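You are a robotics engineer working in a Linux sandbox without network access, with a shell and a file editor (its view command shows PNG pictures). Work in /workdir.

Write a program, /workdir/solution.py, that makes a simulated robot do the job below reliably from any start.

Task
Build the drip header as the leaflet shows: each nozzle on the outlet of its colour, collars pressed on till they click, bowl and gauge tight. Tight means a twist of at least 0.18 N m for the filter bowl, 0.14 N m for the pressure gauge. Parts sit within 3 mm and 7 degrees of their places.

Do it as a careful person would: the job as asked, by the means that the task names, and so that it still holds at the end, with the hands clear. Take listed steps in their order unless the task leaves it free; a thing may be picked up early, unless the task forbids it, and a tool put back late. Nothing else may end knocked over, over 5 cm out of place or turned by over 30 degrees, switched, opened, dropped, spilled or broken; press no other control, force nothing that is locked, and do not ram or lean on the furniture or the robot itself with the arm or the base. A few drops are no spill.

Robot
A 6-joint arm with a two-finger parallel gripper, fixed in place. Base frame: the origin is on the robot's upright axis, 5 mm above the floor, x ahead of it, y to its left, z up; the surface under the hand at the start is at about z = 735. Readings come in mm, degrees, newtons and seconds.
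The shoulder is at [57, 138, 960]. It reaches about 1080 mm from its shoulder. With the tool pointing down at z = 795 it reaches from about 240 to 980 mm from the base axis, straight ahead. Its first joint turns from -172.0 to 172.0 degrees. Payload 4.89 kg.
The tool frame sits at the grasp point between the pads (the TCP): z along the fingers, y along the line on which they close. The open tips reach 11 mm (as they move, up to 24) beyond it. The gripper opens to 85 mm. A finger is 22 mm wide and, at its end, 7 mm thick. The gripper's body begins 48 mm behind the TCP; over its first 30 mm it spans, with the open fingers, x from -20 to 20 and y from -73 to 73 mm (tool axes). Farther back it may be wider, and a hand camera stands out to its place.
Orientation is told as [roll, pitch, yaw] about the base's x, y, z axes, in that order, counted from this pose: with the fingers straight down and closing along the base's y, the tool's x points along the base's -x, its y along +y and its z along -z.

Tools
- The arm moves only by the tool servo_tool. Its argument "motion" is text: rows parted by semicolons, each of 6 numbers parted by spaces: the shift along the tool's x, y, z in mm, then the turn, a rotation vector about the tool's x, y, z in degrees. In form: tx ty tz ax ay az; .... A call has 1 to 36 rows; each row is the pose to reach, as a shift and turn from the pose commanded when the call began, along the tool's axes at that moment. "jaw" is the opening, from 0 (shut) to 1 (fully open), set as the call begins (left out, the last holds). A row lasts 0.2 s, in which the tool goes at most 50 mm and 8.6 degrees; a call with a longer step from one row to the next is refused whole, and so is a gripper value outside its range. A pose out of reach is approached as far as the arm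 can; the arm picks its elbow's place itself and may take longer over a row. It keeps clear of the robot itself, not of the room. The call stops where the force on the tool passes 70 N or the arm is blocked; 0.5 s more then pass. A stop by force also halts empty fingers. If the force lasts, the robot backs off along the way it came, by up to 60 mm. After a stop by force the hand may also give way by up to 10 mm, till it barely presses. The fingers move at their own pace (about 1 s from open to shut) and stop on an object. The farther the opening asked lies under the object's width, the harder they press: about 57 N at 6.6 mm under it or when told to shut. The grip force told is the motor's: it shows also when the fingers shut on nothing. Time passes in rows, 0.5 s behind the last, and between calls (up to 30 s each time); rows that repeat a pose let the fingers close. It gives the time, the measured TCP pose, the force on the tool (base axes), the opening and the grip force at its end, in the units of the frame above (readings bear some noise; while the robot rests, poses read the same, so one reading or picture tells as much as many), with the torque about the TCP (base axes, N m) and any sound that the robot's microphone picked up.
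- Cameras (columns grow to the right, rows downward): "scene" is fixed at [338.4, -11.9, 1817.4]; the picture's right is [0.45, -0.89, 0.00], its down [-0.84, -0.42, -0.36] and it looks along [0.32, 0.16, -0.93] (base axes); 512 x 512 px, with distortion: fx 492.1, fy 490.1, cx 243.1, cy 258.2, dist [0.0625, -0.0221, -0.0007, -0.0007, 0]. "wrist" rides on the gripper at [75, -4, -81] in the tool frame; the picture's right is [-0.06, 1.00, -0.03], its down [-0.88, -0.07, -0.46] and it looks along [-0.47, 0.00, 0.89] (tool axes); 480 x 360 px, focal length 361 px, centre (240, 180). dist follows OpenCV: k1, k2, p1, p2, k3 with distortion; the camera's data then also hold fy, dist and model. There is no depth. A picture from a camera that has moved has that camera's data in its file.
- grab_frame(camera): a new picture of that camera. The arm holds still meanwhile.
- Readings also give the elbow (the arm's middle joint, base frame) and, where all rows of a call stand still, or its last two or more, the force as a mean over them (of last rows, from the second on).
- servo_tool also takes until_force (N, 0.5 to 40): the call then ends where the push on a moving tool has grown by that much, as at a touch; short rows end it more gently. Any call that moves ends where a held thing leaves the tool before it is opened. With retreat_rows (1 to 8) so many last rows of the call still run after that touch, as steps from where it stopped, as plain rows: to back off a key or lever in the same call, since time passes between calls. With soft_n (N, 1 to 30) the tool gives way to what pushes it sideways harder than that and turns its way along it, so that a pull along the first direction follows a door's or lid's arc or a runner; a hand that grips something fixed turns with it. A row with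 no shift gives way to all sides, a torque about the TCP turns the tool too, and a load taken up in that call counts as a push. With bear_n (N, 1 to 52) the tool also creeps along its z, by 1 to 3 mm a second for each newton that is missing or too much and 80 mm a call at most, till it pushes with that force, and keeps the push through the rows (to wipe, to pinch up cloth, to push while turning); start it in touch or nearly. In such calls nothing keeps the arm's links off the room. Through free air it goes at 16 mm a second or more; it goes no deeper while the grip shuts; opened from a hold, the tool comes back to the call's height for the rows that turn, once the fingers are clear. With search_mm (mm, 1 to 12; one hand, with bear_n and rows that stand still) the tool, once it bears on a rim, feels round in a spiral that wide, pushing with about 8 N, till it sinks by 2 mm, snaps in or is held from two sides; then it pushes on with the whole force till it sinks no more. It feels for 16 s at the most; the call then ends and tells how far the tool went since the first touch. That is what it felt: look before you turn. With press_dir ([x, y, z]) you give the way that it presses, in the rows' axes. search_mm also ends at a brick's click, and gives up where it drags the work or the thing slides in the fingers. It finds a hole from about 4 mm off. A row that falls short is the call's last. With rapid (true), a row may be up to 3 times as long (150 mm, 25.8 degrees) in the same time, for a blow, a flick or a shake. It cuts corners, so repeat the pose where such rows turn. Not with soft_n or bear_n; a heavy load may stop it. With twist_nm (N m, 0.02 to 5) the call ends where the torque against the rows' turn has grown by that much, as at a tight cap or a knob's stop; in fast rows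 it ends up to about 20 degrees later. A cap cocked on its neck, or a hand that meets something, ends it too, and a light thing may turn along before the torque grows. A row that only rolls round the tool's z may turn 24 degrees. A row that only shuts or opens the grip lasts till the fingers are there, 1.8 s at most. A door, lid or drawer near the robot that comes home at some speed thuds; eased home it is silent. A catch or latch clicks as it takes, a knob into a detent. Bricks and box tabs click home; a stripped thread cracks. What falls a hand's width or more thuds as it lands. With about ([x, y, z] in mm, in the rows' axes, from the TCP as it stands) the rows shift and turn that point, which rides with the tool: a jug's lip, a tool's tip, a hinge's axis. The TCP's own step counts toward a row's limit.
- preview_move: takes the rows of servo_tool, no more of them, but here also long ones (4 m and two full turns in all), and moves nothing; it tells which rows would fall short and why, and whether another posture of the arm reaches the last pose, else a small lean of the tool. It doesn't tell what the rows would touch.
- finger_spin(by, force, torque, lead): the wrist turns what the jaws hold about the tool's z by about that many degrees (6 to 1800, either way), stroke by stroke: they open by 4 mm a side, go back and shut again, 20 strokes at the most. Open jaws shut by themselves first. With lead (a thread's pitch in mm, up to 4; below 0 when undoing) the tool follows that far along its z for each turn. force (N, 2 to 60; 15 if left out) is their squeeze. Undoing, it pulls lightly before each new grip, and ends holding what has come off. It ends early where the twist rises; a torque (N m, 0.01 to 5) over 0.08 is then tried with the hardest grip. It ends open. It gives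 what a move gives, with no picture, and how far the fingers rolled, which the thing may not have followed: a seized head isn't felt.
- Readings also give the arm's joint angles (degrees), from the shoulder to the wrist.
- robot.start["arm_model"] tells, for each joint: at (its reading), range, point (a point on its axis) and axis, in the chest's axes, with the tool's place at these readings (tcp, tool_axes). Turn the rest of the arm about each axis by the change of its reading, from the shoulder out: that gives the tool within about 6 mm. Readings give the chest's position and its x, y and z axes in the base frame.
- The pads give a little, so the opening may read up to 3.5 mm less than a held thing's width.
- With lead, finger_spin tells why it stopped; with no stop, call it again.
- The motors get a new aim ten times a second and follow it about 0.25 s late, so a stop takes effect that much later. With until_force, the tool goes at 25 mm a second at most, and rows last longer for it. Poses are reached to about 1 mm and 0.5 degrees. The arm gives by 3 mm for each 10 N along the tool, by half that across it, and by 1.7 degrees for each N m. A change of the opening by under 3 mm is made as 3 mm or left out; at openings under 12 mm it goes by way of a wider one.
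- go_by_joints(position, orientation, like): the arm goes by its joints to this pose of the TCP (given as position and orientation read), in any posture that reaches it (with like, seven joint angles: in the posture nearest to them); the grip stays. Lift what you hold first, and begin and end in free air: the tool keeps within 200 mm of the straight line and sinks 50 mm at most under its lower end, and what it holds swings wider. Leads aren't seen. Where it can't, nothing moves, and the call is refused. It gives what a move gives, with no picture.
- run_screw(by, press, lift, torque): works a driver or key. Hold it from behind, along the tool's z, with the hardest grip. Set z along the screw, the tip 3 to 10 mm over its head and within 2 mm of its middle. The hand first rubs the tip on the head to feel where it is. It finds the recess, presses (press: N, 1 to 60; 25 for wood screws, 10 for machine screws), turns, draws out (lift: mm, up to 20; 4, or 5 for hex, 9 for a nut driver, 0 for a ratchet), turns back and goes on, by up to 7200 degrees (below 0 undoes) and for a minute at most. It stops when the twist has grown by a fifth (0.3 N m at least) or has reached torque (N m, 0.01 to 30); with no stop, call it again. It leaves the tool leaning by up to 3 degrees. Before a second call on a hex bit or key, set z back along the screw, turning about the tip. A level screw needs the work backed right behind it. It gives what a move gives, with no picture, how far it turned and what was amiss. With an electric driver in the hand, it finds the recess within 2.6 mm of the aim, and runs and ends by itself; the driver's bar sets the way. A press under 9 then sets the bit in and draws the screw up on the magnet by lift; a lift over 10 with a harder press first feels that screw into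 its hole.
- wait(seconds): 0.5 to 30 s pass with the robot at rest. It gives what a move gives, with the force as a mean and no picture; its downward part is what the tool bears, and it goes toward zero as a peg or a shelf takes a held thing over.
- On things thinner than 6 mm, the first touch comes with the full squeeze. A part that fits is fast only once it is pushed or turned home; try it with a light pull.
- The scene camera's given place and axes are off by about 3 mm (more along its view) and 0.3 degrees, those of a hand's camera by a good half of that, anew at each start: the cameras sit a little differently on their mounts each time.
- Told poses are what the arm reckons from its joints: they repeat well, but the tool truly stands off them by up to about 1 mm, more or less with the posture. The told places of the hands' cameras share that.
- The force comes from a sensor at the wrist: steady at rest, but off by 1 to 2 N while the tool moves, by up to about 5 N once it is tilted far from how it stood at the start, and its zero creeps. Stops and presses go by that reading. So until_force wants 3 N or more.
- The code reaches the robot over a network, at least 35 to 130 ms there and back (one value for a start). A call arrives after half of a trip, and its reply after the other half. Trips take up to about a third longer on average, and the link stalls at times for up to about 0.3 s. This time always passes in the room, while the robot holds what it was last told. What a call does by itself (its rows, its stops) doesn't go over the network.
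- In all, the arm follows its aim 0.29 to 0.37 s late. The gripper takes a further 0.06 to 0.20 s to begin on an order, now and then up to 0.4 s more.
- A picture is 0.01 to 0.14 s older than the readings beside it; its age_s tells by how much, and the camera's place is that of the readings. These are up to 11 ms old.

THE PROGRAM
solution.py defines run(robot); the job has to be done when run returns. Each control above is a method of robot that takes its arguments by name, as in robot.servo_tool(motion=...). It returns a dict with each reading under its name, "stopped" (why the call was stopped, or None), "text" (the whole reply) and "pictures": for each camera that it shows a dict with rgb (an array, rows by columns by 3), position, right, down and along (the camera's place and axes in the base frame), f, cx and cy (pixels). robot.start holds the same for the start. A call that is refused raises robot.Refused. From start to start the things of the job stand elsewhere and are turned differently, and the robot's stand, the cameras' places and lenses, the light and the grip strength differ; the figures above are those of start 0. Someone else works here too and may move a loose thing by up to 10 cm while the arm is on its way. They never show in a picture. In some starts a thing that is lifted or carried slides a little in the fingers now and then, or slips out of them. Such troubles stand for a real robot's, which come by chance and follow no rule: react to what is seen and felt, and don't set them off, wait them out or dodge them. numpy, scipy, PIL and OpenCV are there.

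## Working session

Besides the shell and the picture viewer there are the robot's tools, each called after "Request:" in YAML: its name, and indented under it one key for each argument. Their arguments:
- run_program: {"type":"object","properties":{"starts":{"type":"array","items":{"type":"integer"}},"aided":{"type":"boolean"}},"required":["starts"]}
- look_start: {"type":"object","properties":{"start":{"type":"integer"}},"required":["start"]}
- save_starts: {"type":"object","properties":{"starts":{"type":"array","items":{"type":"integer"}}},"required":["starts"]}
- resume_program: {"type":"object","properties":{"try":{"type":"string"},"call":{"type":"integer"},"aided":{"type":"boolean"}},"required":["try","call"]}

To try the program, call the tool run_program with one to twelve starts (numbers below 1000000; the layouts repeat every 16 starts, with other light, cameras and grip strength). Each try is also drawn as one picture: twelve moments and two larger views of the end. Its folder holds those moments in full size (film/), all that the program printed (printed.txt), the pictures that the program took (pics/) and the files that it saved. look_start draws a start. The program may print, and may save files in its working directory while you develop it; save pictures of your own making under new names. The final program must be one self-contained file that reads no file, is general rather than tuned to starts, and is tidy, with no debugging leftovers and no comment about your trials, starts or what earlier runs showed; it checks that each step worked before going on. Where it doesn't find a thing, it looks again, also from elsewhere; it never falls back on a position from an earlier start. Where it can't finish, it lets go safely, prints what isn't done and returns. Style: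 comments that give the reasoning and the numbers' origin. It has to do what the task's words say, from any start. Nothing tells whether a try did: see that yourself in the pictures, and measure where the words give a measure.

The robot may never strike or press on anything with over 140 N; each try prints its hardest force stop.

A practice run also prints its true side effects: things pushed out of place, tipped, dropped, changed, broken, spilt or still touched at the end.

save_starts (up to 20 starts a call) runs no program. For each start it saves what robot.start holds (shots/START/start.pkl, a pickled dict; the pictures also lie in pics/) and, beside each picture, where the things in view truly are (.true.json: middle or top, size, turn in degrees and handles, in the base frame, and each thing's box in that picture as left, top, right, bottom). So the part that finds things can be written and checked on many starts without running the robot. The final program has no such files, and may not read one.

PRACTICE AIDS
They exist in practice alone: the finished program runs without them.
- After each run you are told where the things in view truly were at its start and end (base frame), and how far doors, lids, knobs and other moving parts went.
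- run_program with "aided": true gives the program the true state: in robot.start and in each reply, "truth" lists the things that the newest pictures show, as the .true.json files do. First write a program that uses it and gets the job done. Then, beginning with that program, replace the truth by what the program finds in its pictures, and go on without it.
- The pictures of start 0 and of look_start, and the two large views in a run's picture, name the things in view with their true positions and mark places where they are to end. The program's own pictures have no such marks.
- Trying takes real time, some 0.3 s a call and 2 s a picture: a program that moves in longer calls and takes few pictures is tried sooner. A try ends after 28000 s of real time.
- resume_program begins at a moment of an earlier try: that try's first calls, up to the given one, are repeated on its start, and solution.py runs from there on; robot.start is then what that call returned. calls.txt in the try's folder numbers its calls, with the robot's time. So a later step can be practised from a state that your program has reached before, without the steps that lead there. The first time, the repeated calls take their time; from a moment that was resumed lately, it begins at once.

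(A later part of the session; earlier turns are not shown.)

```bash
cd /workdir && cat src/e_find.py src/h_scout.py
```

```text
# --------------------------------------------------------------------------
# Finding the header, the board, the leaflet and the parts
# --------------------------------------------------------------------------

BOARD_Z_GUESS = 745.0  # the task's "about 735" for the table, plus the board; the calibration measures it


def colour_spots(view, colour, z):
    """Places on a level of the spots of one colour that are about as large as the header's dots."""
    _, _, stats, centres = cv2.connectedComponentsWithStats((view.material(colour) > 0.3).astype(np.uint8))
    places = view.on_level(centres[1:], z)
    areas = stats[1:, cv2.CC_STAT_AREA] * (np.linalg.norm(places - view.eye, axis=1) / view.f) ** 2
    return places[(areas > 80) & (areas < 600)]  # a dot has 250 mm2


def header_guesses(view, board_z):
    """Pose and scale of the header for each pair of spots that could be two of its coloured dots."""
    spots = {colour: colour_spots(view, colour, board_z + PLATE_TOP) for colour in COLOURS}
    for first, second in itertools.combinations(COLOURS, 2):
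        for a, b in itertools.product(spots[first], spots[second]):
            scale = np.linalg.norm(b - a) / (OUTLET_X[second] - OUTLET_X[first])
            if 0.82 < scale < 1.18:
                R = turn(EZ, bearing(b - a))
                yield Pose(a - R @ [OUTLET_X[first], DOT_Y, PLATE_TOP] * scale, R), scale


def find_header(views, levels):
    """Rough pose and scale of the header, with the board at the best of these heights; None if it isn't in sight."""
    best, found = 0.45, None  # the true header matches by 0.65 or more, two stray spots by a quarter
    for guess in (guess for z in levels for guess in header_guesses(views[0], z)):
        pieces = header_bodies(*guess)
        match = np.mean([colour_agreement(pieces[f"{colour} {piece}"], views)
                         for colour in COLOURS for piece in ("dot", "outlet")])
        if match > best:
            best, found = match, guess
    return found


def calibrate(views, pose, scale):
    """Header pose, kit scale and the camera's error of place, from pictures taken from several sides."""

    def unpack(x):
        return Pose(pose.p + x[:3], turn(EZ, x[3]) @ pose.R), x[4], Pose(x[5:8], turn_vector(x[8:]))

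    def model(x):
        header, size, correction = unpack(x)
        return list(header_bodies(header, size).values()), [view.told * correction for view in views]

    # The camera's spread is the task's figure: some 2 mm and 0.2 degrees.
    spread = [10, 10, 10, 2, 0.05, 2, 2, 2, 0.2, 0.2, 0.2]
    return unpack(fit_edges(model, [0, 0, 0, 0, scale, 0, 0, 0, 0, 0, 0], spread, views, np.geomspace(9, 0.8, 18)))


def sample(views, points, image):
    """Mean of image(view) at each point over the views that show it; NaN where none does."""
    total, count = np.zeros(len(points)), np.zeros(len(points))
    for view in views:
        pixels = view.project(points)
        shown = view.read(view.free, pixels)
        total += shown * view.read(image(view), pixels)
        count += shown
    return np.where(count > 0, total / np.maximum(count, 1), np.nan)


def board_colour(views, header):
    points = header(lattice((-200, 200), (55, 85), (0, 0), step=5))  # the bare strip behind the header
    return np.nanmedian([sample(views, points, lambda view: view.rgb[..., k]) for k in range(3)], axis=1)


def find_board(views, header):
    """The board's rim in the header's frame: where, going outward, grey gives way to wood."""

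    def rim(axis, first, last, across):
        steps = np.linspace(first, last, round(abs(last - first)) + 1)
        points = np.zeros((len(steps), len(across), 3))
        points[..., axis], points[..., 1 - axis] = steps[:, None], across
        grey = sample(views, header(points.reshape(-1, 3)), lambda view: view.material("grey"))
        # Grey parts may lie against the rim, so three quarters of a line have to be grey.
        return steps[np.nansum(grey.reshape(len(steps), -1) - 0.75, axis=1).cumsum().argmax()]

    across = np.linspace(-40, 125, 34)
    left, right = rim(0, -220, -TABLE_HALF_LENGTH, across), rim(0, 220, TABLE_HALF_LENGTH, across)
    along = np.concatenate([np.linspace(left + 10, -220, 30), np.linspace(220, right - 10, 30)])
    return np.array([[left, rim(1, 0, -150, along)], [right, rim(1, 60, 230, along)]])


def find_leaflet(views, world):
    """Pose of the sheet's lower edge: a pale strip of the sheet's width with wood before and beside it."""
    cell, corner = 4.0, np.array([-TABLE_HALF_LENGTH, world.board[1, 1] + 10])
    xs, ys = np.arange(corner[0], TABLE_HALF_LENGTH, cell), np.arange(corner[1], 450, cell)
    points = np.stack([*np.meshgrid(xs, ys), np.full((len(ys), len(xs)), -BOARD_THICKNESS)], -1)
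    pale = sample(views, world.frame(points.reshape(-1, 3)), lambda view: view.material("grey"))
    pale = np.nan_to_num(pale - 0.5).reshape(len(ys), len(xs)).astype(np.float32)
    half = LEAFLET_WIDTH / 2
    offsets = np.stack(np.meshgrid(np.arange(-65, 66), np.arange(-35, 36)), -1) * cell
    best = -math.inf, None
    for yaw in range(-30, 31):
        x, y = np.moveaxis(offsets @ turn(EZ, yaw)[:2, :2], -1, 0)
        pattern = np.where((np.abs(x) < half) & (y > 0), 1, -1) * ((np.abs(x) < half + 40) & (np.abs(y) < 20))
        match = cv2.filter2D(pale, -1, pattern.astype(np.float32), borderType=cv2.BORDER_CONSTANT)
        row, col = np.unravel_index(match.argmax(), match.shape)
        if match[row, col] > best[0]:
            best = match[row, col], Pose((xs[col], ys[row], -BOARD_THICKNESS), turn(EZ, yaw))
    return world.frame * best[1]


def resting(shape, tilt, azimuth, spot, scale):
    """The shape at rest on a level top, with its middle above the spot."""
    axis = heading(azimuth) * math.sin(math.radians(tilt)) + EZ * math.cos(math.radians(tilt))
    body = Body(shape, Pose(spot - axis * shape.middle * scale, frame_about(axis)), scale)
    return body.placed(body.pose.shifted(EZ * (spot[2] - body.rims()[:, 2].min())))


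def views_of(point, views, most=4):
    """The nearest views that have the point well in sight."""
    around = point + np.array([(0, 0, 0), (10, 0, 0), (-10, 0, 0), (0, 10, 0), (0, -10, 0)])
    return sorted((view for view in views if view.shows(around).all()),
                  key=lambda view: np.linalg.norm(view.eye - point))[:most]


def promising_spots(kind, spots, views, world):
    """Those of the spots where the pictures show the part's colour or, for a grey part, clutter."""
    shape = SHAPES[kind]
    tint = {"cartridge": "orange"}.get(kind, kind.split()[0])

    def sign(view):
        span = shape.span * view.f * abs(view.camera.axis[2]) / (view.eye[2] - world.board_z)  # in pixels
        if tint in TINTS:
            return view.material(tint) - 0.4
        if kind == "bowl":  # its middle is clear plastic; the black nut and cap lie around it
            return cv2.blur(view.material("black"), (round(1.6 * span),) * 2) - 0.12
        return view.clutter(2 * math.ceil(0.2 * span)) - 0.11

    middles = np.vstack([spots + EZ * height * world.scale for height in (shape.radius, shape.middle)])
    return spots[(sample(views, middles, sign) > 0).reshape(2, -1).any(0)]  # lying or standing


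def slide_over(shape, tilts, spots, views, scale):
    """Tries the shape at these tilts, in all headings, on some neighbouring spots; gives (match, body) pairs."""
    middle, blur, guesses = spots.mean(0), 1.5 if shape.span < 30 else 2.5, []
    sweep = 180 if shape.reversible else 360

    def patches(image, pixels, shifts):
        return cv2.remap(image, (pixels + shifts[:, None]).astype(np.float32), None, cv2.INTER_LINEAR)

    for tilt in tilts:
        for azimuth in np.linspace(0, sweep, 1 + int(sweep * math.sin(math.radians(tilt)) / 13), endpoint=False):
            body = resting(shape, tilt, azimuth, middle, scale)
            edge = colour = 0
            for view in views:
                points, tangents, skin, material = body.outline(view.eye)
                shifts = view.project(spots - middle + body.centre) - view.project(body.centre)
                pixels, normals = view.normals(*(rows[::1 + len(points) // 70] for rows in (points, tangents)))
                seen = patches(view.edges(blur), pixels, shifts).reshape(len(spots), -1)
                edge = edge + seen @ doubled(normals).ravel() / len(pixels)
                skin, material = (rows[::1 + len(skin) // 25] for rows in (skin, material))
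                for name in set(material):
                    colour = colour + patches(view.material(name), view.project(skin[material == name]), shifts).sum(1) / len(skin)
            match = edge * colour / len(views) ** 2
            for _ in range(2):  # two parts of a kind may stand side by side
                best = match.argmax()
                guesses.append((match[best], body.placed(body.pose.shifted(spots[best] - middle))))
                match = match * (np.linalg.norm(spots - spots[best], axis=1) > 1.5 * shape.radius)
    return guesses


def guesses_for(kind, tilts, views, world, area, taken):
    """Rough poses for one kind of part, best first, without near repeats."""
    shape = SHAPES[kind]
    step = 2.5 if shape.span < 30 else 4.0
    spots = world.spots(step)
    spots = promising_spots(kind, spots[area(spots)], views, world)
    for body in taken:
        spots = spots[np.linalg.norm((spots - body.centre)[:, :2], axis=1) > (body.shape.radius + shape.radius) / 2]
    tiles = np.floor(spots / [20 * step, 20 * step, 2]) @ [1, 1e3, 1e6]
    guesses, kept = [], []
    for tile in np.unique(tiles):
        group = spots[tiles == tile]
        near = views_of(group.mean(0) + EZ * shape.radius, views, 3)
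        if near:
            guesses += [guess for guess in slide_over(shape, tilts, group, near, world.scale) if guess[0] > 0.1]
    for _, body in sorted(guesses, key=lambda guess: -guess[0]):
        if not any(np.linalg.norm(body.centre - other.centre) < 0.3 * body.span
                   and angle(body.pose.axis, other.pose.axis) < 15 for other in kept):
            kept.append(body)
    return kept


# Least match of edges. Real parts reach 0.45 to 0.85, print and clutter about 0.3. Bright steel mirrors the
# table and loses some of its outline, so gauge and strainer get by with less.
FAIR_MATCH = {kind: {"gauge": 0.26, "strainer": 0.35}.get(kind, 0.4) for kind in SHAPES}
GOOD_MATCH = 0.55


def evidence(body, views, others, least=0.0):
    """How much of the pictures the body explains; 0 if they don't bear it out."""
    edges, length = edge_agreement([body], views, others)
    if edges < max(least, FAIR_MATCH[body.kind]) or length < 2 * body.shape.span:
        return 0.0
    colour = colour_agreement(body, views, others)
    return (edges - 0.2) * length * min(colour, 0.8) if colour > 0.4 else 0.0


def find_parts(views, world, area, known=()):
    """The parts that rest in an area (a test on spots), apart from fitted and `known` ones; clearest first."""
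    fixed = [*world.assembly, *known]
    kinds = [kind for kind in SHAPES if KIT[kind] > sum(body.kind == kind for body in world.fitted)]
    parts, candidates = [], []
    for upright in (True, False):  # most parts stand, and a standing part needs no search of headings
        for kind in kinds:
            tilts = [tilt for tilt in SHAPES[kind].rests if (tilt < 30) == upright]
            for guess in guesses_for(kind, tilts, views, world, area, [*known, *parts])[:12 * KIT[kind]]:
                near = views_of(guess.centre, views)
                if near and not any(guess.overlaps(other) for other in fixed + parts):
                    body = fit_body(guess, near, np.geomspace(max(3, guess.span / 8), 0.8, 7), shift=4.0, lean=12.0)
                    candidates.append((evidence(body, near, fixed) * world.likelihood(body), body, near))
        for worth, body, near in sorted(candidates, key=lambda candidate: -candidate[0]):
            if worth and not any(body.overlaps(other) for other in fixed + parts) \
                    and evidence(body, near, fixed + parts, GOOD_MATCH * upright):
                parts.append(body)
    return parts


# --------------------------------------------------------------------------
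# Looking about
# --------------------------------------------------------------------------

HEADER_MATCH = 0.3  # black on black in the hand's shadow, the header's outline still matches by about 0.5
CLOSE, WIDE = 70.0, 160.0  # radii of a look at a part, and of a search for one that was moved or dropped


def apart(a, b):
    """Level distance."""
    return np.linalg.norm((a - b)[..., :2], axis=-1)


class Scout:
    """Takes the wrist camera round and keeps the world up to date."""

    def __init__(self, arm):
        self.arm, self.world = arm, None
        self.misses = []  # places where a grasp came to nothing

    def obstacles(self, without=()):
        """None before the table has been surveyed; till then the hand stays high."""
        return self.world and Obstacles(self.world, self.arm.kinematics, without)

    def look(self, point, distance, azimuth, slant, unlike=()):
        """A picture of the point from about this side, unlike some earlier views; if possible, with nothing in the way."""
        arm, obstacles = self.arm, self.obstacles()
        around = [body for body in self.world.loose + self.world.assembly
                  if apart(body.centre, point) > body.shape.radius] if self.world else []
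        changes = sorted(itertools.product(range(-120, 121, 10), range(-21, 36, 7), (0, 60)),
                         key=lambda change: np.abs(change) @ [1, 2, 1])
        for screens, (aside, lower, farther) in itertools.product((around, []), changes):
            pose = arm.looking_at(point, distance + farther, azimuth + aside, slant + lower)
            eye = pose(arm.mount.p)
            if arm.kinematics.solve(pose) is None or any(angle(eye - point, view.eye - point) < 22 for view in unlike) \
                    or obstacles and obstacles.clearance(pose, hand_boxes(FULL_GAP), FREE_AIR) < FREE_AIR \
                    or any(body.hides(point[None], eye)[0] for body in screens):
                continue
            poses = arm.route(pose, obstacles)
            if poses:
                arm.go(poses)
                if arm.gap < FULL_GAP - 3:
                    arm.jaw(FULL_GAP)
                return arm.view()
        raise Trouble(f"there is no place from which to look at {point.round()}")

    def two_looks(self, point, distance, azimuth, slant=28):
        first = self.look(point, distance, azimuth - 40, slant)
        return [first, self.look(point, distance, azimuth + 40, slant, [first])]

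    def _spot_header(self, board_z):
        """Rough poses of the header, from a sweep high over the table."""
        for direction in (20, 40, 0, 60, -20, -45, 30, 10):
            found = find_header([self.look(620 * heading(direction) + board_z * EZ, 500, direction + 15, 10)], [board_z])
            if found:
                yield found[0]

    def _measure_header(self):
        sides = (75, 90, 28), (75, 0, 28), (-110, 0, 28), (-100, 90, 5), (-60, 90, 50), (-100, 180, 28), (20, 180, 28)
        for pose in self._spot_header(BOARD_Z_GUESS):
            views = [self.look(pose([x, 0, 40]), 280, bearing(pose.R[:, 0]) + azimuth, slant) for x, azimuth, slant in sides]
            found = find_header(views, BOARD_Z_GUESS + np.arange(-30, 31, 5))
            if found is None:
                continue
            pose, scale, correction = calibrate(views, *found)
            if all(edge_agreement(header_bodies(pose, scale).values(), [view])[0] > 0.45 for view in views):
                self.arm.correction, self.arm.grey = correction, board_colour(views, pose)
                return World(pose, scale)
        raise Trouble("the header was not found")

    def _sweep(self, frame, rows, azimuth):
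        """Overlapping pictures along the table, for each (y, slant) of the rows."""
        return [self.look(frame([x * (-1) ** i, y, 0]), 350, bearing(frame.R[:, 0]) + azimuth, slant)
                for i, (y, slant) in enumerate(rows) for x in range(-420, 421, 140)]

    def survey(self):
        world = self._measure_header()
        views = self._sweep(world.frame, [(-70, 12), (110, 22)], 90)
        world.board = find_board(views, world.frame)
        world.leaflet = find_leaflet(views, world)
        world.loose = find_parts(views, world, lambda spots: apart(spots, world.frame.p) >= 0)
        self.world = world

    def search_table(self, azimuth):
        world = self.world
        views = self._sweep(world.frame, [(-170, 10), (0, 8), (150, 15)], azimuth)
        world.loose = find_parts(views, world, lambda spots: apart(spots, world.frame.p) >= 0)

    def inspect(self, point, radius):
        """Finds the parts round a point from two sides; gives them and notes them in the world."""
        world = self.world
        views = self.two_looks(point, 130 + 1.3 * radius, bearing(point))
        known = [body for body in world.loose if apart(body.centre, point) > radius]
        found = find_parts(views, world, lambda spots: apart(spots, point) < radius, known)
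        for i, body in enumerate(found):
            body = body.reversed() if body.shape.reversible and body.tilt > 90 else body
            if body.tilt < 10:  # the board's rim, the lowest step there is, tilts a collar by 14 degrees or more
                upright = body.placed(Pose(body.centre - EZ * body.shape.middle * body.scale))
                body = fit_body(upright, views, (1.5, 1, 0.8), shift=1.0, lean=0.001,
                                others=[*world.assembly, *found[:i], *found[i + 1:]])
            found[i] = body
        # A neighbour that was hidden this time is kept as it was last seen.
        world.loose = found + [old for old in world.loose if not any(old.overlaps(body) for body in found)]
        return found

    def confirm(self, guess):
        """The part as a close look shows it; None if it is no longer about there."""
        world = self.world
        world.loose.remove(guess)
        same = [body for body in self.inspect(guess.centre, CLOSE)
                if body.kind == guess.kind and apart(body.centre, guess.centre) < 30]
        if not same and sum(body.kind == guess.kind for body in world.loose + world.fitted) < KIT[guess.kind]:
            self.inspect(guess.centre, WIDE)
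        return min(same, key=lambda body: apart(body.centre, guess.centre), default=None)

    def locate(self, kind):
        """A loose part of this kind, freshly measured."""
        searches = [60, 120]  # azimuths from which to go over the whole table again

        def trouble(body):
            return sum(apart(body.centre, miss) < 15 for miss in self.misses), 30 < body.tilt < 150

        for _ in range(12):
            guesses = [body for body in self.world.loose if body.kind == kind]
            if guesses:
                body = self.confirm(min(guesses, key=trouble))
                if body:
                    return body
            elif searches:
                self.search_table(searches.pop())
        raise Trouble(f"no loose {kind} is to be seen")

    def track_header(self, x, views, reaches, others=()):
        """Follows a small slide of the header; tells whether the pictures show it there."""
        world = self.world
        motion = fit_slide(world.assembly, world.on_header(x, 0), views, reaches, others)
        moved = [body.moved(motion) for body in world.assembly]
        seen = all(edge_agreement(moved, [view], others)[0] > HEADER_MATCH for view in views)
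        if seen:
            world.move_header(motion * world.header)
        return seen

    def view_header(self, x, z):
        """Two pictures of a place on the header, which is looked for anew if it has been moved."""
        world = self.world
        for pose in itertools.chain([world.header], self._spot_header(world.board_z)):
            world.move_header(Pose([*pose.p[:2], world.board_z], pose.R))
            views = self.two_looks(world.on_header(x, z), 240, bearing(pose.R[:, 1]), 35)
            if self.track_header(x, views, (7, 5, 3, 2, 1.2, 0.8)):
                return views
        raise Trouble("the header was not found again")
```

```bash
cd /workdir && cat ev.py ds.py t_log.py t_drop.py; ls data runs
```

```text
"""Reads data/ev_*.pkl with the current code: for r in runs(pat): for e in r.events(types): e.views, e.world, e.found, e.truth"""
import pickle,glob,cv2,numpy as np,os
import sol as m
from rp import Replay,grid
class D: pass
D.m=m
def draw(*a,**k): return Replay.draw(D,*a,**k)
def kind_of(name):
    for k in m.SHAPES:
        if k.split()[0] in name.split() and k.split()[-1] in name: return k
class Run:
    def __init__(s,f):
        s.d=d=pickle.load(open(f,'rb')); s.name=f.split('ev_')[1][:-4].replace('start',''); s.mount=m.Pose(*d['mount']); s.scale=d['scale']; s.alter=None
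    def view(s,n):
        f,p,g,_=s.d['pics'][n]; rgb=cv2.imread(f)[:,:,::-1].copy()
        v=m.View(dict(p,rgb=s.alter(rgb) if s.alter else rgb),s.mount,g,m.Pose(*s.d['corr']),s.d['grey']); v.n=n; return v
    def bodies(s,l): return [m.Body(m.SHAPES[k],m.Pose(*p),s.scale) for k,p in l]
    def events(s,*types,test=lambda e:True):
        for e in s.d['events']:
            if e['type'] in types and test(e):
                o=D(); o.__dict__.update(e); o.n=e['views'][-1]; o.views=[s.view(n) for n in e['views']]
                w=o.world=m.World(m.Pose(*s.d['frame']),s.scale); w.board=s.d['board']; w.leaflet=m.Pose(*s.d['leaflet']); w.move_header(m.Pose(*e['header']))
                w.fitted,w.loose=s.bodies(e['fitted']),s.bodies(e['loose'])
                for k in ('found','known','others'): setattr(o,k,s.bodies(e.get(k,[])))
                t={}
                for n in e['views']:
                    for x in s.d['pics'][n][3]:
                        k=kind_of(x['name'])
                        if k and not any(a[0]==k and np.linalg.norm(np.array(a[1])-x['centre'])<4 for a in t): t[k,tuple(x['centre'])]=x
                o.truth=[(k,np.array(c),x['tilt']) for (k,c),x in t.items()]
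                yield o
def runs(pat=''):
    for f in sorted(glob.glob(f'/workdir/data/ev_*{pat}*.pkl')): yield Run(f)
"""ds.py RUN...: dumps the perception events of recorded tries to data/ev_RUN.pkl (read with ev.py)."""
from rp import *
import sys
def P(p): return (p.p,p.R)
def B(bs): return [(b.kind,P(b.pose)) for b in bs if b]
for d in sys.argv[1:]:
    d=os.path.basename(d)
    if os.path.exists(f'data/ev_{d}.pkl') or not os.path.exists(f'runs/{d}/rec.pkl'): continue
    R=Replay('runs/'+d); m=R.m; out=[]; gaps={}; cnt=[0]
    R.hook('Arm','view',lambda v,a: gaps.__setitem__(v.n,a.gap))
    def note(kind,views,w,**k): out.append(dict(type=kind,views=[v.n for v in views],header=P(w.header),fitted=B(w.fitted),loose=B(w.loose),**k))
    def fp(r,views,w,area,known=()):
        f=sys._getframe(2)
        note(f.f_code.co_name,views,w,point=f.f_locals.get('point'),radius=f.f_locals.get('radius'),known=B(known),found=B(r))
        cnt[0]+=f.f_code.co_name=='search_table'
        if cnt[0]>3: raise Stop
    R.hook(None,'find_parts',fp)
    R.hook('Fitter','find_on_header',lambda r,s,step: note('on_header',[R.views[k] for k in sorted(R.views)[-2:]],s.world,step=step.name,found=B([r])))
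    R.hook('Scout','track_header',lambda r,s,x,views,reaches,others=(): note('track',views,s.world,x=x,others=B(others),ok=r))
    def fs(r,bodies,pivot,views,*a):
        if len(bodies)==1: note('last_look',views,R.world,found=B(bodies))
    R.hook(None,'fit_slide',fs)
    R.run(); w=R.world
    if not w: continue
    pics={n:(R.files[n],R.rec[n][2]['pictures']['wrist'],g,R.truth(n)) for n,g in gaps.items()}
    pickle.dump(dict(events=out,pics=pics,mount=P(R.arm.mount),corr=P(R.arm.correction),grey=R.arm.grey,frame=P(w.frame),scale=w.scale,board=w.board,leaflet=P(w.leaflet),start=R.rec[0][2]),open(f'data/ev_{d}.pkl','wb'))


# ---------------- development recorder (not part of the final program) ----------------
import pickle as _pk, time as _tm, sys as _sys, traceback as _tb
_run = run
class _Rec:
    def __init__(s, robot):
        s.r, s.Refused, s.start, s.rec, s.n, s.f = robot, robot.Refused, robot.start, [], 0, open('log.txt', 'w')
        s.rec.append(('start', {}, s.strip(robot.start)))
    def strip(s, d):
        d = dict(d); d['pictures'] = {k: {a: b for a, b in p.items() if a != 'rgb'} for k, p in d.get('pictures', {}).items()}
        return d
    def __getattr__(s, name):
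        def f(**k):
            d = getattr(s.r, name)(**k); s.n += 1
            s.rec.append((name, k, s.strip(d)))
            fr, st = _sys._getframe(1), []
            while fr and fr.f_code.co_name != 'run':
                st.append(fr.f_code.co_name); fr = fr.f_back
            st = '/'.join(x for x in st[::-1] if x not in ('rows', 'follow', 'fit', 'attempt', '<listcomp>', 'go', 'line'))
            if name == 'grab_frame':
                s.last = d; print(s.n, 'PIC', st, file=s.f)
            else:
                heard = [l for l in d['text'].split('\n') if 'heard' in l]
                print(s.n, st, {a: round(b, 2) for a, b in k.items() if a != 'motion'} or '', 't', d['time'], d['position'], 'F', d['force'], 'Tz', d['torque'][2], 'gap', d['finger_gap'], d['gripper_force'], (d['stopped'] or '')[:70], *heard, file=s.f)
            s.f.flush()
            return d
        return f
def run(robot):
    np.set_printoptions(precision=2, suppress=True, linewidth=170)
    r = _Rec(robot); t = _tm.time()
    import builtins
    def pr(*a, **k):
        if 'file' not in k: builtins.print('##', *a, file=r.f); builtins.print(r.n, *a)
        else: builtins.print(*a, **k)
    globals()['print'] = pr
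    try: _run(r)
    except Exception: pr(_tb.format_exc()[-900:])
    finally:
        _pk.dump(r.rec, open('rec.pkl', 'wb')); pr('real', round(_tm.time() - t), 'cpu', round(_tm.process_time()))

# ---------------- development only: injected drops ----------------
import random as _rnd
_go = Arm.go
def _go_drop(self, poses):
    if self.held is None or not poses or len(poses) < 6 or _rnd.random() > 0.3:
        return _go(self, poses)
    k = _rnd.randrange(2, len(poses) - 2); gap = self.gap
    self.follow(poses[:k])
    self.follow(poses[k:k + 2], jaw=min(1, (gap + 22) / 85))
    self.jaw(gap - 3.5)
    print('DROP', self.held.kind, self.load.centre.round())
    raise Trouble("x")
Arm.go = _go_drop
data:
0.pkl
10.pkl
11.pkl
12.pkl
13.pkl
14.pkl
2.pkl
4.pkl
5.pkl
6.pkl
8.pkl
cal.pkl
ev_015_start0.pkl
ev_015_start10.pkl
ev_015_start5.pkl
ev_016_start1.pkl
ev_016_start11.pkl
ev_016_start12.pkl
ev_016_start13.pkl
ev_016_start14.pkl
ev_016_start2.pkl
ev_016_start3.pkl
ev_016_start4.pkl
ev_016_start7.pkl
ev_016_start8.pkl
ev_016_start9.pkl
ev_017_start1.pkl
ev_017_start11.pkl
ev_017_start12.pkl
ev_017_start14.pkl
ev_017_start15.pkl
ev_017_start2.pkl
ev_017_start6.pkl
ev_017_start9.pkl
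ev_018_start19.pkl
ev_018_start20.pkl
ev_018_start23.pkl
gt.pkl
hs_015_start0.pkl
hs_015_start10.pkl
hs_015_start5.pkl
hs_016_start13.pkl
hs_016_start3.pkl
hs_016_start4.pkl
hs_016_start7.pkl
hs_016_start8.pkl
sol_017.py

runs:
010_start10
011_start10
012_start10
013_start10
014_start10
015_start0
015_start10
015_start5
016_start1
016_start11
016_start12
016_start13
016_start14
016_start2
016_start3
016_start4
016_start6
016_start7
016_start8
016_start9
017_start1
017_start11
017_start12
017_start14
017_start15
017_start2
017_start6
017_start9
018_start19
018_start20
018_start21
018_start23
018_start24
018_start26
018_start29
018_start31
```

```bash
cd /workdir && cat rp.py && (timeout 550 python ds.py runs/018_start21 runs/018_start24 runs/018_start26 runs/018_start29 2>&1 | tail -5); ls data/ev_018*
```

```text
"""Replay of a recorded try. R=Replay('runs/014_start10'); R.run(upto) runs that try's own solution.py on the recorded replies
and stops before call upto+1; R.m = its module, R.scout/R.arm/R.world/R.fitter its objects; R.view(n) = View of call n; R.truth(n)."""
import pickle,cv2,numpy as np,importlib.util,glob,sys,gc,os
np.set_printoptions(precision=2,suppress=True,linewidth=170)
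class Stop(BaseException): pass
class Replay:
    class Refused(Exception): pass
    def __init__(s,d,code=None):
        s.d=d=glob.glob(f'/workdir/runs/{d}*')[0] if not os.path.isdir(d) else d
        s.rec=pickle.load(open(d+'/rec.pkl','rb'))
        src=open(code or d+'/solution.py').read().split('# ---------------- development recorder')[0]
        import types; s.m=types.ModuleType('solm'); sys.modules['solm']=s.m; exec(compile(src,'solm','exec'),s.m.__dict__)
        s.start=s.reply(0); s.n=0; s.views={}
        for c in ('Arm','Scout','Handler','Fitter'):
            def wrap(c):
                K=getattr(s.m,c); o=K.__init__
                def init(self,*a,**k): setattr(s,c.lower(),self); o(self,*a,**k)
                K.__init__=init
            wrap(c)
        ov=s.m.Arm.view
        def view(self):
            v=ov(self); v.n=s.n; s.views[s.n]=v
            for k in [k for k in s.views if k<s.n-60]: del s.views[k]
            return v
        s.m.Arm.view=view
        L=open(d+'/log.txt').read().split('\n'); drops={int(a.split()[0]) for a,b in zip(L,L[1:]) if b.startswith('## DROP')}
        og=s.m.Arm.go
        def go(self,poses):
            for k in (3,4):
                if self.held and s.n+k in drops and all(s.rec[s.n+j][0]=='servo_tool' and len(s.rec[s.n+j][1])==1 for j in range(1,k-1)):
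                    for _ in range(k): self.stay(1)
                    raise s.m.Trouble('x')
            return og(self,poses)
        s.m.Arm.go=go
    def hook(s,cls,name,after):
        K=getattr(s.m,cls) if cls else s.m; o=getattr(K,name)
        def f(*a,**k):
            r=o(*a,**k); after(r,*a,**k); return r
        setattr(K,name,f)
    @property
    def world(s): return s.scout.world
    def reply(s,n):
        if not hasattr(s,"files"): s.files=dict(zip([i for i,r in enumerate(s.rec) if "wrist" in r[2]["pictures"]],sorted(glob.glob(s.d+"/pics/*_wrist.png"),key=lambda f:int(os.path.basename(f).split("_")[0]))))
        d=dict(s.rec[n][2]); d['pictures']={k:dict(p,rgb=cv2.imread(s.files[n].replace("wrist",k))[:,:,::-1].copy()) for k,p in d['pictures'].items()}
        return d
    def truth(s,n,word=''): return [t for t in s.rec[n][2].get('truth',[]) if word in t['name']]
    def call(s,name):
        if s.n>=s.upto or s.n+1>=len(s.rec): raise Stop
        s.n+=1
        if s.rec[s.n][0]!=name: print('DIVERGED at',s.n); raise Stop
        return s.reply(s.n)
    def servo_tool(s,**k): return s.call('servo_tool')
    def grab_frame(s,**k): return s.call('grab_frame')
    def run(s,upto=1e9,quiet=True):
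        s.upto=upto
        def stop(*a): raise Stop
        if quiet: s.m.print=lambda *a,**k:None
        try: s.m.run(s)
        except Stop: pass
        return s
    def draw(s,view,bodies,k=2,others=(),box=None,col=(255,0,255)):
        im=cv2.resize(np.clip(view.rgb[:,:,::-1],0,255).astype(np.uint8),None,fx=k,fy=k,interpolation=cv2.INTER_CUBIC)
        im[cv2.resize(view.free,None,fx=k,fy=k,interpolation=0)==0]//=np.array([1,2,1],np.uint8)
        for b in bodies:
            P,_=s.m.visible_edges(view,b,[*bodies,*others])
            for u in (view.project(P)+.5)*k-.5: cv2.circle(im,tuple(int(round(x)) for x in u),1,col,-1)
        if box is not None:
            c,w=box; u=((view.project(c)+.5)*k).astype(int); w=int(w*k)
            im=np.pad(im,((2*w,2*w),(2*w,2*w),(0,0))); u=np.clip(u,-w,np.array(im.shape[1::-1])-3*w)+2*w; im=im[u[1]-w:u[1]+w,u[0]-w:u[0]+w]
        return im[::-1,::-1].copy()
def grid(ims,cols,size=None):
    if size: ims=[cv2.resize(i,(size,size),interpolation=cv2.INTER_AREA) for i in ims]
    ims=list(ims)
    while len(ims)%cols: ims.append(ims[0]*0)
    return np.vstack([np.hstack(ims[i:i+cols]) for i in range(0,len(ims),cols)])
data/ev_018_start19.pkl
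data/ev_018_start20.pkl
data/ev_018_start21.pkl
data/ev_018_start23.pkl
data/ev_018_start24.pkl
data/ev_018_start26.pkl
```

```bash
cd /workdir && cat src/f_arm.py src/g_plan.py
```

```text
# --------------------------------------------------------------------------
# Moving the arm
# --------------------------------------------------------------------------

ROW_MM, ROW_DEGREES = 45.0, 8.0  # a little under what servo_tool allows in one row
FREE_AIR = 15.0  # clearance at which the arm may go at full speed


class Arm:
    """The robot's controls, in terms of poses."""

    def __init__(self, robot):
        self.robot, self.kinematics = robot, Kinematics(robot.start)
        self.clicks = 0  # heard so far
        self._note(robot.start)
        self.mount = self.pose.inverse() * camera_pose(robot.start["pictures"]["wrist"])
        self.correction = Pose()  # the camera's true place in its told frame
        self.grey = 140.0         # the board's colour; a middle grey till it has been seen
        self.held = None          # the part in the fingers, as a body in the tool's frame
        self.idle_force = self.force  # what the sensor read when the tool was last in free air

    def _note(self, reply):
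        self.reply, self.pose = reply, told_pose(reply)
        self.force, self.gap = np.array(reply["force"], float), reply["finger_gap"]
        self.clicks += bool(re.search("heard:.*(snap|click)", reply.get("text", "")))
        return reply

    @property
    def joints(self):
        return np.delete(self.reply["joint angles"], 2)  # the third reading is a place holder

    @property
    def load(self):
        """The held part in the base frame."""
        return self.held.moved(self.pose)

    def boxes(self):
        """The hand and what it holds."""
        if self.held is None:
            return hand_boxes(self.gap)
        return np.vstack([hand_boxes(self.gap), [[self.held.rims().min(0), self.held.rims().max(0)]]])

    def rows(self, rows, **options):
        motion = "; ".join(" ".join(f"{v:.2f}" for v in row) for row in rows)
        try:
            return self._note(self.robot.servo_tool(motion=motion, **options))
        except self.robot.Refused as refusal:
            raise Trouble(f"a move was refused: {refusal}") from refusal

    def follow(self, poses, **options):
        """One row for each pose; returns why the arm was stopped, or None."""
        for first in range(0, len(poses), 20):  # 20 rows turn less than 180 degrees
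            rows = [[*self.pose.local(pose.p), *self.pose.rotation_to(pose)] for pose in poses[first:first + 20]]
            if self.rows(rows, **options)["stopped"]:
                return self.reply["stopped"]
        return None

    def line(self, goal, step=ROW_MM, **options):
        """Straight to the goal, `step` mm a row."""
        count = math.ceil(max(np.linalg.norm(goal.p - self.pose.p) / step,
                              np.linalg.norm(self.pose.rotation_to(goal)) / ROW_DEGREES, 1))
        return self.follow([self.pose.toward(goal, (i + 1) / count) for i in range(count)] + [goal], **options)

    def settle(self, goal):
        """Takes out what it can of a move's miss; the motors' aim changes in steps of a millimetre."""
        for _ in range(2):
            miss = (goal.p - self.pose.p) * [1, 1, 0]
            if np.abs(miss).max() > 0.6:
                self.line(self.pose.shifted(np.sign(miss) * (np.abs(miss) > 0.6) * (np.abs(miss) - 0.2)))

    def feel(self, goal, step=4.0, force=6.0):
        """Straight to the goal, but no farther than a touch; tells whether there was one."""
        return bool(self.line(goal, step, until_force=force))

    def sink(self, depth, step=2.0, force=5.0):
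        return self.feel(self.pose.shifted(-depth * EZ), step, force)

    def stay(self, count, **options):
        return self.rows([np.zeros(6)] * count, **options)

    def ease_off(self):
        """Takes the push off the tool: the arm is sprung by 0.3 mm for each newton."""
        for _ in range(4):
            push = self.force[2] - self.idle_force[2]
            if push > 2.5:
                self.line(self.pose.shifted(0.3 * push * EZ))

    def jaw(self, gap):
        self.stay(1, jaw=float(np.clip(gap / FULL_GAP, 0, 1)))

    def view(self):
        picture = self.robot.grab_frame(camera="wrist")["pictures"]["wrist"]
        return View(picture, self.mount, self.gap, self.correction, self.grey)

    def looking_at(self, point, distance, azimuth, slant):
        """Tool pose that has the camera look at a point, toward an azimuth and `slant` degrees off the plumb."""
        along = heading(azimuth) * math.sin(math.radians(slant)) - EZ * math.cos(math.radians(slant))
        right = heading(azimuth + 90)
        return Pose(point - distance * along, np.column_stack([right, cross(along, right), along])) * self.mount.inverse()

    def _leg(self, start, start_joints, goal, step):
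        """Poses on a straight line, turned the way the joints allow; None if it leaves the arm's reach."""
        solved = self.kinematics.solve(goal, margin=1.5)
        if solved is None:
            return None
        change = solved[0] - start_joints

        def pose_at(share):
            return Pose(start.p + share * (goal.p - start.p), self.kinematics.forward(start_joints + share * change).R)

        marks = [pose_at(share) for share in np.linspace(0, 1, 9)]
        turning = 8 * max(np.linalg.norm(a.rotation_to(b)) for a, b in zip(marks, marks[1:]))
        count = math.ceil(max(np.linalg.norm(goal.p - start.p) / step, 1.05 * turning / ROW_DEGREES, 1))
        poses = [pose_at((i + 1) / count) for i in range(count)]
        solutions = [self.kinematics.solve(pose, margin=1.0) for pose in poses]
        if any(s is None for s in solutions) or \
                np.abs(np.diff([start_joints] + [s[0] for s in solutions], axis=0)).max() > 45:
            return None
        return poses

    def _raised(self, pose, z, pull):
        inward = unit((self.kinematics.foot - pose.p) * [1, 1, 0])
        return pose.shifted((z - pose.p[2]) * EZ + pull * inward)

    def route(self, goal, obstacles):
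        """Rows to the goal, or None: straight if that is in free air, else slowly up, across and slowly down."""
        start, boxes = self.pose, self.boxes()
        corners = box_corners(boxes).reshape(-1, 3)

        def room(pose):
            return obstacles.clearance(pose, boxes, FREE_AIR, margin=0) if obstacles else FREE_AIR

        def across(pose):  # above all loose parts, since they may have been moved
            return room(pose) >= FREE_AIR and (not obstacles or pose(corners)[:, 2].min() > obstacles.world.parts_top)

        def way_at(end):
            least = room(end)
            return (ROW_MM if least >= FREE_AIR else 12), lambda pose: room(pose) >= min(least - 0.5, 5)

        leave, cruise, arrive = way_at(start), (ROW_MM, across), way_at(goal)
        top = max(start.p[2], goal.p[2])
        plans = [[(goal, *cruise)]] + [
            [(self._raised(start, top + lift, out), *leave), (self._raised(goal, top + lift, back), *cruise), (goal, *arrive)]
            for out, back in sorted(itertools.product((0, 50, 130), repeat=2), key=sum)
            for lift in (0, 25, 55, 90, 140, 200)]
        for plan in plans:
            if not all(across(stop) for stop, _, _ in plan[:2]):
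                continue
            poses, here, joints = [], start, self.joints
            for stop, step, safe in plan:
                leg = self._leg(here, joints, stop, step)
                if not leg or not all(safe(b) and safe(a.toward(b, 0.5)) for a, b in zip([here] + leg, leg)):
                    break
                poses += leg + [stop]  # the repeated row keeps the arm from cutting the corner
                here, joints = stop, self.kinematics.solve(stop, margin=0)[0]
            else:
                return poses
        return None

    def go(self, poses):
        if poses is None:
            raise Trouble("there is no clear way for the arm")
        if self.follow(poses):
            raise Trouble(f"the arm was stopped on its way: {self.reply['stopped']}")
        self.idle_force = self.force

    def travel(self, goal, obstacles):
        self.go(self.route(goal, obstacles))

    def withdraw(self, by):
        """Straight out from among things, slowly at first; if something holds the hand back, it goes in again."""
        start = self.pose
        for _ in range(2):  # once, the end of a push may feel like a pull
            way = [self.pose.toward(start.shifted(by), min(row / 12, 1) ** 2) for row in range(1, 14)]
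            if not self.follow(way, until_force=6):
                self.idle_force = self.force
                return
        self.feel(start, step=1)
        raise Trouble("something holds the hand back")


# --------------------------------------------------------------------------
# Choosing grips and places to set a part down
#
# Parts are fitted from a top grip, with the fingers along their axis. The hand
# can't lie flat on the table, so a part that lies is taken with a slanted hand,
# stood up on a free spot with the hand slanted the other way, and taken anew.
# --------------------------------------------------------------------------

MOST_SLANT = 63.0  # of the tool from the plumb; beyond it the gripper's housing meets the table
LEAST_ROOM, AMPLE_ROOM = 0.8, 3.5  # round the fingers; poses are reached to about 1 mm
APPROACH = 45.0  # length of the slow, straight way to and from a grip

# Height of the fingertips on a part in its top grip: deep, yet clear of what the part goes on or into.
TOP_GRIP = {"cartridge": 35, "bowl": 52, "gauge": 13, "strainer": 15, "collar": 6, "nozzle": 15}

Grip = namedtuple("Grip", "tool width slant merit")  # tool: its pose in the part's frame
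Grasp = namedtuple("Grasp", "body grip tool opening way")  # way: the direction in which the hand backs off


@functools.lru_cache(maxsize=None)
def grips_of(shape, scale):
    """The ways to hold a part across one of its walls, with the tool at any slant to its axis."""
    grips, skin = [], Body(shape, Pose(), scale).points()
    top = TOP_GRIP[KIND_OF[shape].split()[-1]]
    for (radius, low, high), slant in itertools.product(shape.walls, np.arange(-172.5, 181, 7.5)):
        width = 2 * radius * scale
        tip, boxes = tip_reach(width), hand_boxes(width, padded=True)
        line = np.outer(np.arange(low * scale, high * scale), EZ)  # where the pads can touch, a point for each mm
        wider = skin[np.hypot(skin[:, 0], skin[:, 1]) > width / 2 + 0.8]
        R = turn(EY, -slant) @ FINGERS_DOWN
        if slant == 0:
            places = [(0, top + more) for more in (0, 3, 6)]
        else:
            places = itertools.product(np.sign(slant) * np.array([-2, 0, 2, 4.5, 8]), range(low - 8, high + 9, 4))
        for beyond, height in places:  # of the middle of the fingertips' edge: past the axis, and along it
            tool = Pose(np.array([beyond, 0, height * scale]) - tip * R[:, 2], R)
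            x, _, z = tool.local(line).T
            inside = np.minimum(11 - np.abs(x), 18 - np.abs(z - tip + 18))  # the pads are 22 by 36 mm
            contact = (inside > 0).sum()
            if contact < 9 or inside.max() < 3:
                continue
            if len(wider) and box_distances(boxes[:6], tool.local(wider)).min() < 1.5:
                continue
            if box_distances(boxes[6:], tool.local(skin[::3])).min() < 1:
                continue
            lever = abs(line[inside > 0, 2].mean() - shape.middle * scale)
            merit = min(contact, 16) / 8 + min(inside.max(), 6) / 2 - lever / 25 if slant else (top - height) / 6
            grips.append(Grip(tool, width, slant, merit))
    return grips


class Planner:
    """Plans the handling of one part among all the others."""

    def __init__(self, world, kinematics, without=()):
        self.world, self.kinematics = world, kinematics
        self.obstacles = Obstacles(world, kinematics, without)
        self._spots = None

    def _room_for(self, grasp):
        """Least clearance with the fingers shut, and open along the way in."""
        tool, opened = grasp.tool, hand_boxes(grasp.opening, padded=True)
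        room = self.obstacles.clearance(tool, hand_boxes(grasp.grip.width, padded=True), AMPLE_ROOM)
        skin = grasp.body.points()[::2]
        for back in (0, 8, 20, APPROACH):
            if room >= LEAST_ROOM:
                pose = tool.shifted(back * grasp.way)
                room = min(self.obstacles.clearance(pose, opened, room), box_distances(opened[:6], pose.local(skin)).min())
        return room

    def _options(self, body, slants):
        """(merit, grasp) for all grips at the allowed slants, turned about the part's axis; best first."""
        options = []
        outward = unit((body.centre - self.kinematics.foot) * [1, 1, 0])
        grips = [grip for grip in grips_of(body.shape, body.scale) if slants(abs(grip.slant))]
        for end, roll in itertools.product([body, body.reversed()][:1 + body.shape.reversible], range(0, 360, 10)):
            end = end.placed(Pose(end.pose.p, frame_about(end.pose.axis, EZ) @ turn(EZ, roll)))
            closing = end.pose.R[:, 1]
            if abs(closing[2]) > 0.45:
                continue
            way = unit(EZ - closing[2] * closing)
            for grip in grips:
                pointing = end.pose.R @ grip.tool.axis
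                if -pointing[2] > math.cos(math.radians(MOST_SLANT)):
                    tool = end.pose * grip.tool
                    # Best are level jaws, an upright hand, little to turn, and the camera on the robot's side.
                    merit = grip.merit - 3 * abs(closing[2]) - pointing[2] - (grip.slant / 60) ** 2 * (abs(grip.slant) < 65) \
                        - 0.1 * tool.R[:, 0] @ outward
                    options.append((merit, Grasp(end, grip, tool, None, way)))
        return sorted(options, key=lambda option: -option[0])

    def grasp(self, body, slants, usable=lambda grip: True):
        """The best grasp, weighing a millimetre of room like one unit of merit; None if there is none."""
        best, found = -math.inf, None
        for merit, grasp in self._options(body, slants):
            if merit + AMPLE_ROOM <= best:
                break
            if self.kinematics.solve(grasp.tool) is None:
                continue
            widths = {grasp.grip.width + 12, grasp.grip.width + 6, 2 * round(body.shape.radius * body.scale) + 8}
            for opening in sorted(widths, reverse=True):
                room = self._room_for(grasp._replace(opening=opening))
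                if room >= LEAST_ROOM and merit + room > best and usable(grasp.grip):
                    best, found = merit + room, grasp._replace(opening=opening)
                if room >= AMPLE_ROOM or room < -4:
                    break
        return found

    def free_spots(self):
        """Level spots in easy reach, those with the most room round them first."""
        if self._spots is None:
            world, obstacles = self.world, self.obstacles
            spots = world.frame(lattice((-480, 480), (-180, 120), (0, 0), step=30))
            spots[:, 2] = world.floor(spots)
            tall = obstacles.centres[:, 2] > world.board_z + 1
            apart = np.linalg.norm((spots[:, None] - obstacles.centres[tall])[..., :2], axis=2) - obstacles.radii[tall]
            reach = np.linalg.norm((spots - self.kinematics.foot)[:, :2], axis=1)
            merit = np.minimum(apart.min(1), 110) - 0.2 * np.abs(reach - 600)
            fit = (np.abs(world.over_board(spots)) > 45) & (apart.min(1) > 45) & (np.abs(reach - 600) < 250)
            self._spots = []
            for spot in spots[fit][np.argsort(-merit[fit])]:
                if len(self._spots) < 8 and all(np.linalg.norm(spot - other) > 80 for other in self._spots):
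                    self._spots.append(spot)
        return self._spots

    def placings(self, held, tilt):
        """Tool poses that set the held part (a body in the tool's frame) down at this tilt; roomy ones first."""
        axis = turn(EY, tilt)[:, 2]
        level = min((frame_about(axis, side * EY) @ frame_about(held.pose.axis, EY).T for side in (1, -1)),
                    key=lambda R: R[2, 2])  # jaws level, fingers downward
        part = held.moved(Pose(R=level))
        tool = Pose(-np.array([*part.centre[:2], part.rims()[:, 2].min()]), level)
        boxes = hand_boxes(2 * held.shape.radius * held.scale + 12, padded=True)
        shut = hand_boxes(2 * held.shape.walls[0][0] * held.scale)
        if angle(tool.axis, -EZ) > MOST_SLANT + 5 or tool(box_corners(np.vstack([boxes, shut])))[..., 2].min() < LEAST_ROOM:
            return
        for wanted in (15, 2):
            for spot in self.free_spots():
                poses = [Pose(spot, turn(EZ, azimuth)) * tool for azimuth in range(0, 360, 15)]
                poses = [(self.kinematics.solve(pose, margin=7), pose) for pose in poses]
                # A wrist near the middle of its range is the least likely to get in its own way.
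                for _, pose in sorted((item for item in poses if item[0]),
                                      key=lambda item: abs(item[0][0][4] - 90) + 0.3 * abs(item[0][0][5])):
                    if self.obstacles.clearance(pose, boxes, 1) > 0.5 and all(
                            self.obstacles.clearance(pose.shifted(up * EZ), boxes, wanted) >= wanted for up in (15, 80)):
                        yield pose

    def can_place(self, body, tilt):
        """A test on grips: whether the part can be set down at this tilt from them."""
        known = {}

        def test(grip):
            if id(grip) not in known:
                known[id(grip)] = next(self.placings(body.placed(grip.tool.inverse()), tilt), None) is not None
            return known[id(grip)]

        return test

    def next_move(self, body, last_resort=True):
        """(grasp, tilt to set the part down at), with None for the tilt if it is a top grip; None if there is no way."""
        grasp = self.grasp(body, lambda slant: slant == 0)
        if grasp:
            return grasp, None
        grasp = self.grasp(body, lambda slant: 0 < slant < MOST_SLANT, self.can_place(body, 0))
        if grasp:
            return grasp, 0
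        if last_resort:  # upside down, hemmed in or pointing the wrong way: lay it where it is easy to get at
            lying = float(np.median([tilt for tilt in body.shape.rests if 80 < tilt < 110]))
            grasp = self.grasp(body, lambda slant: slant > 25, self.can_place(body, lying))
            if grasp:
                return grasp, lying
        return None
```

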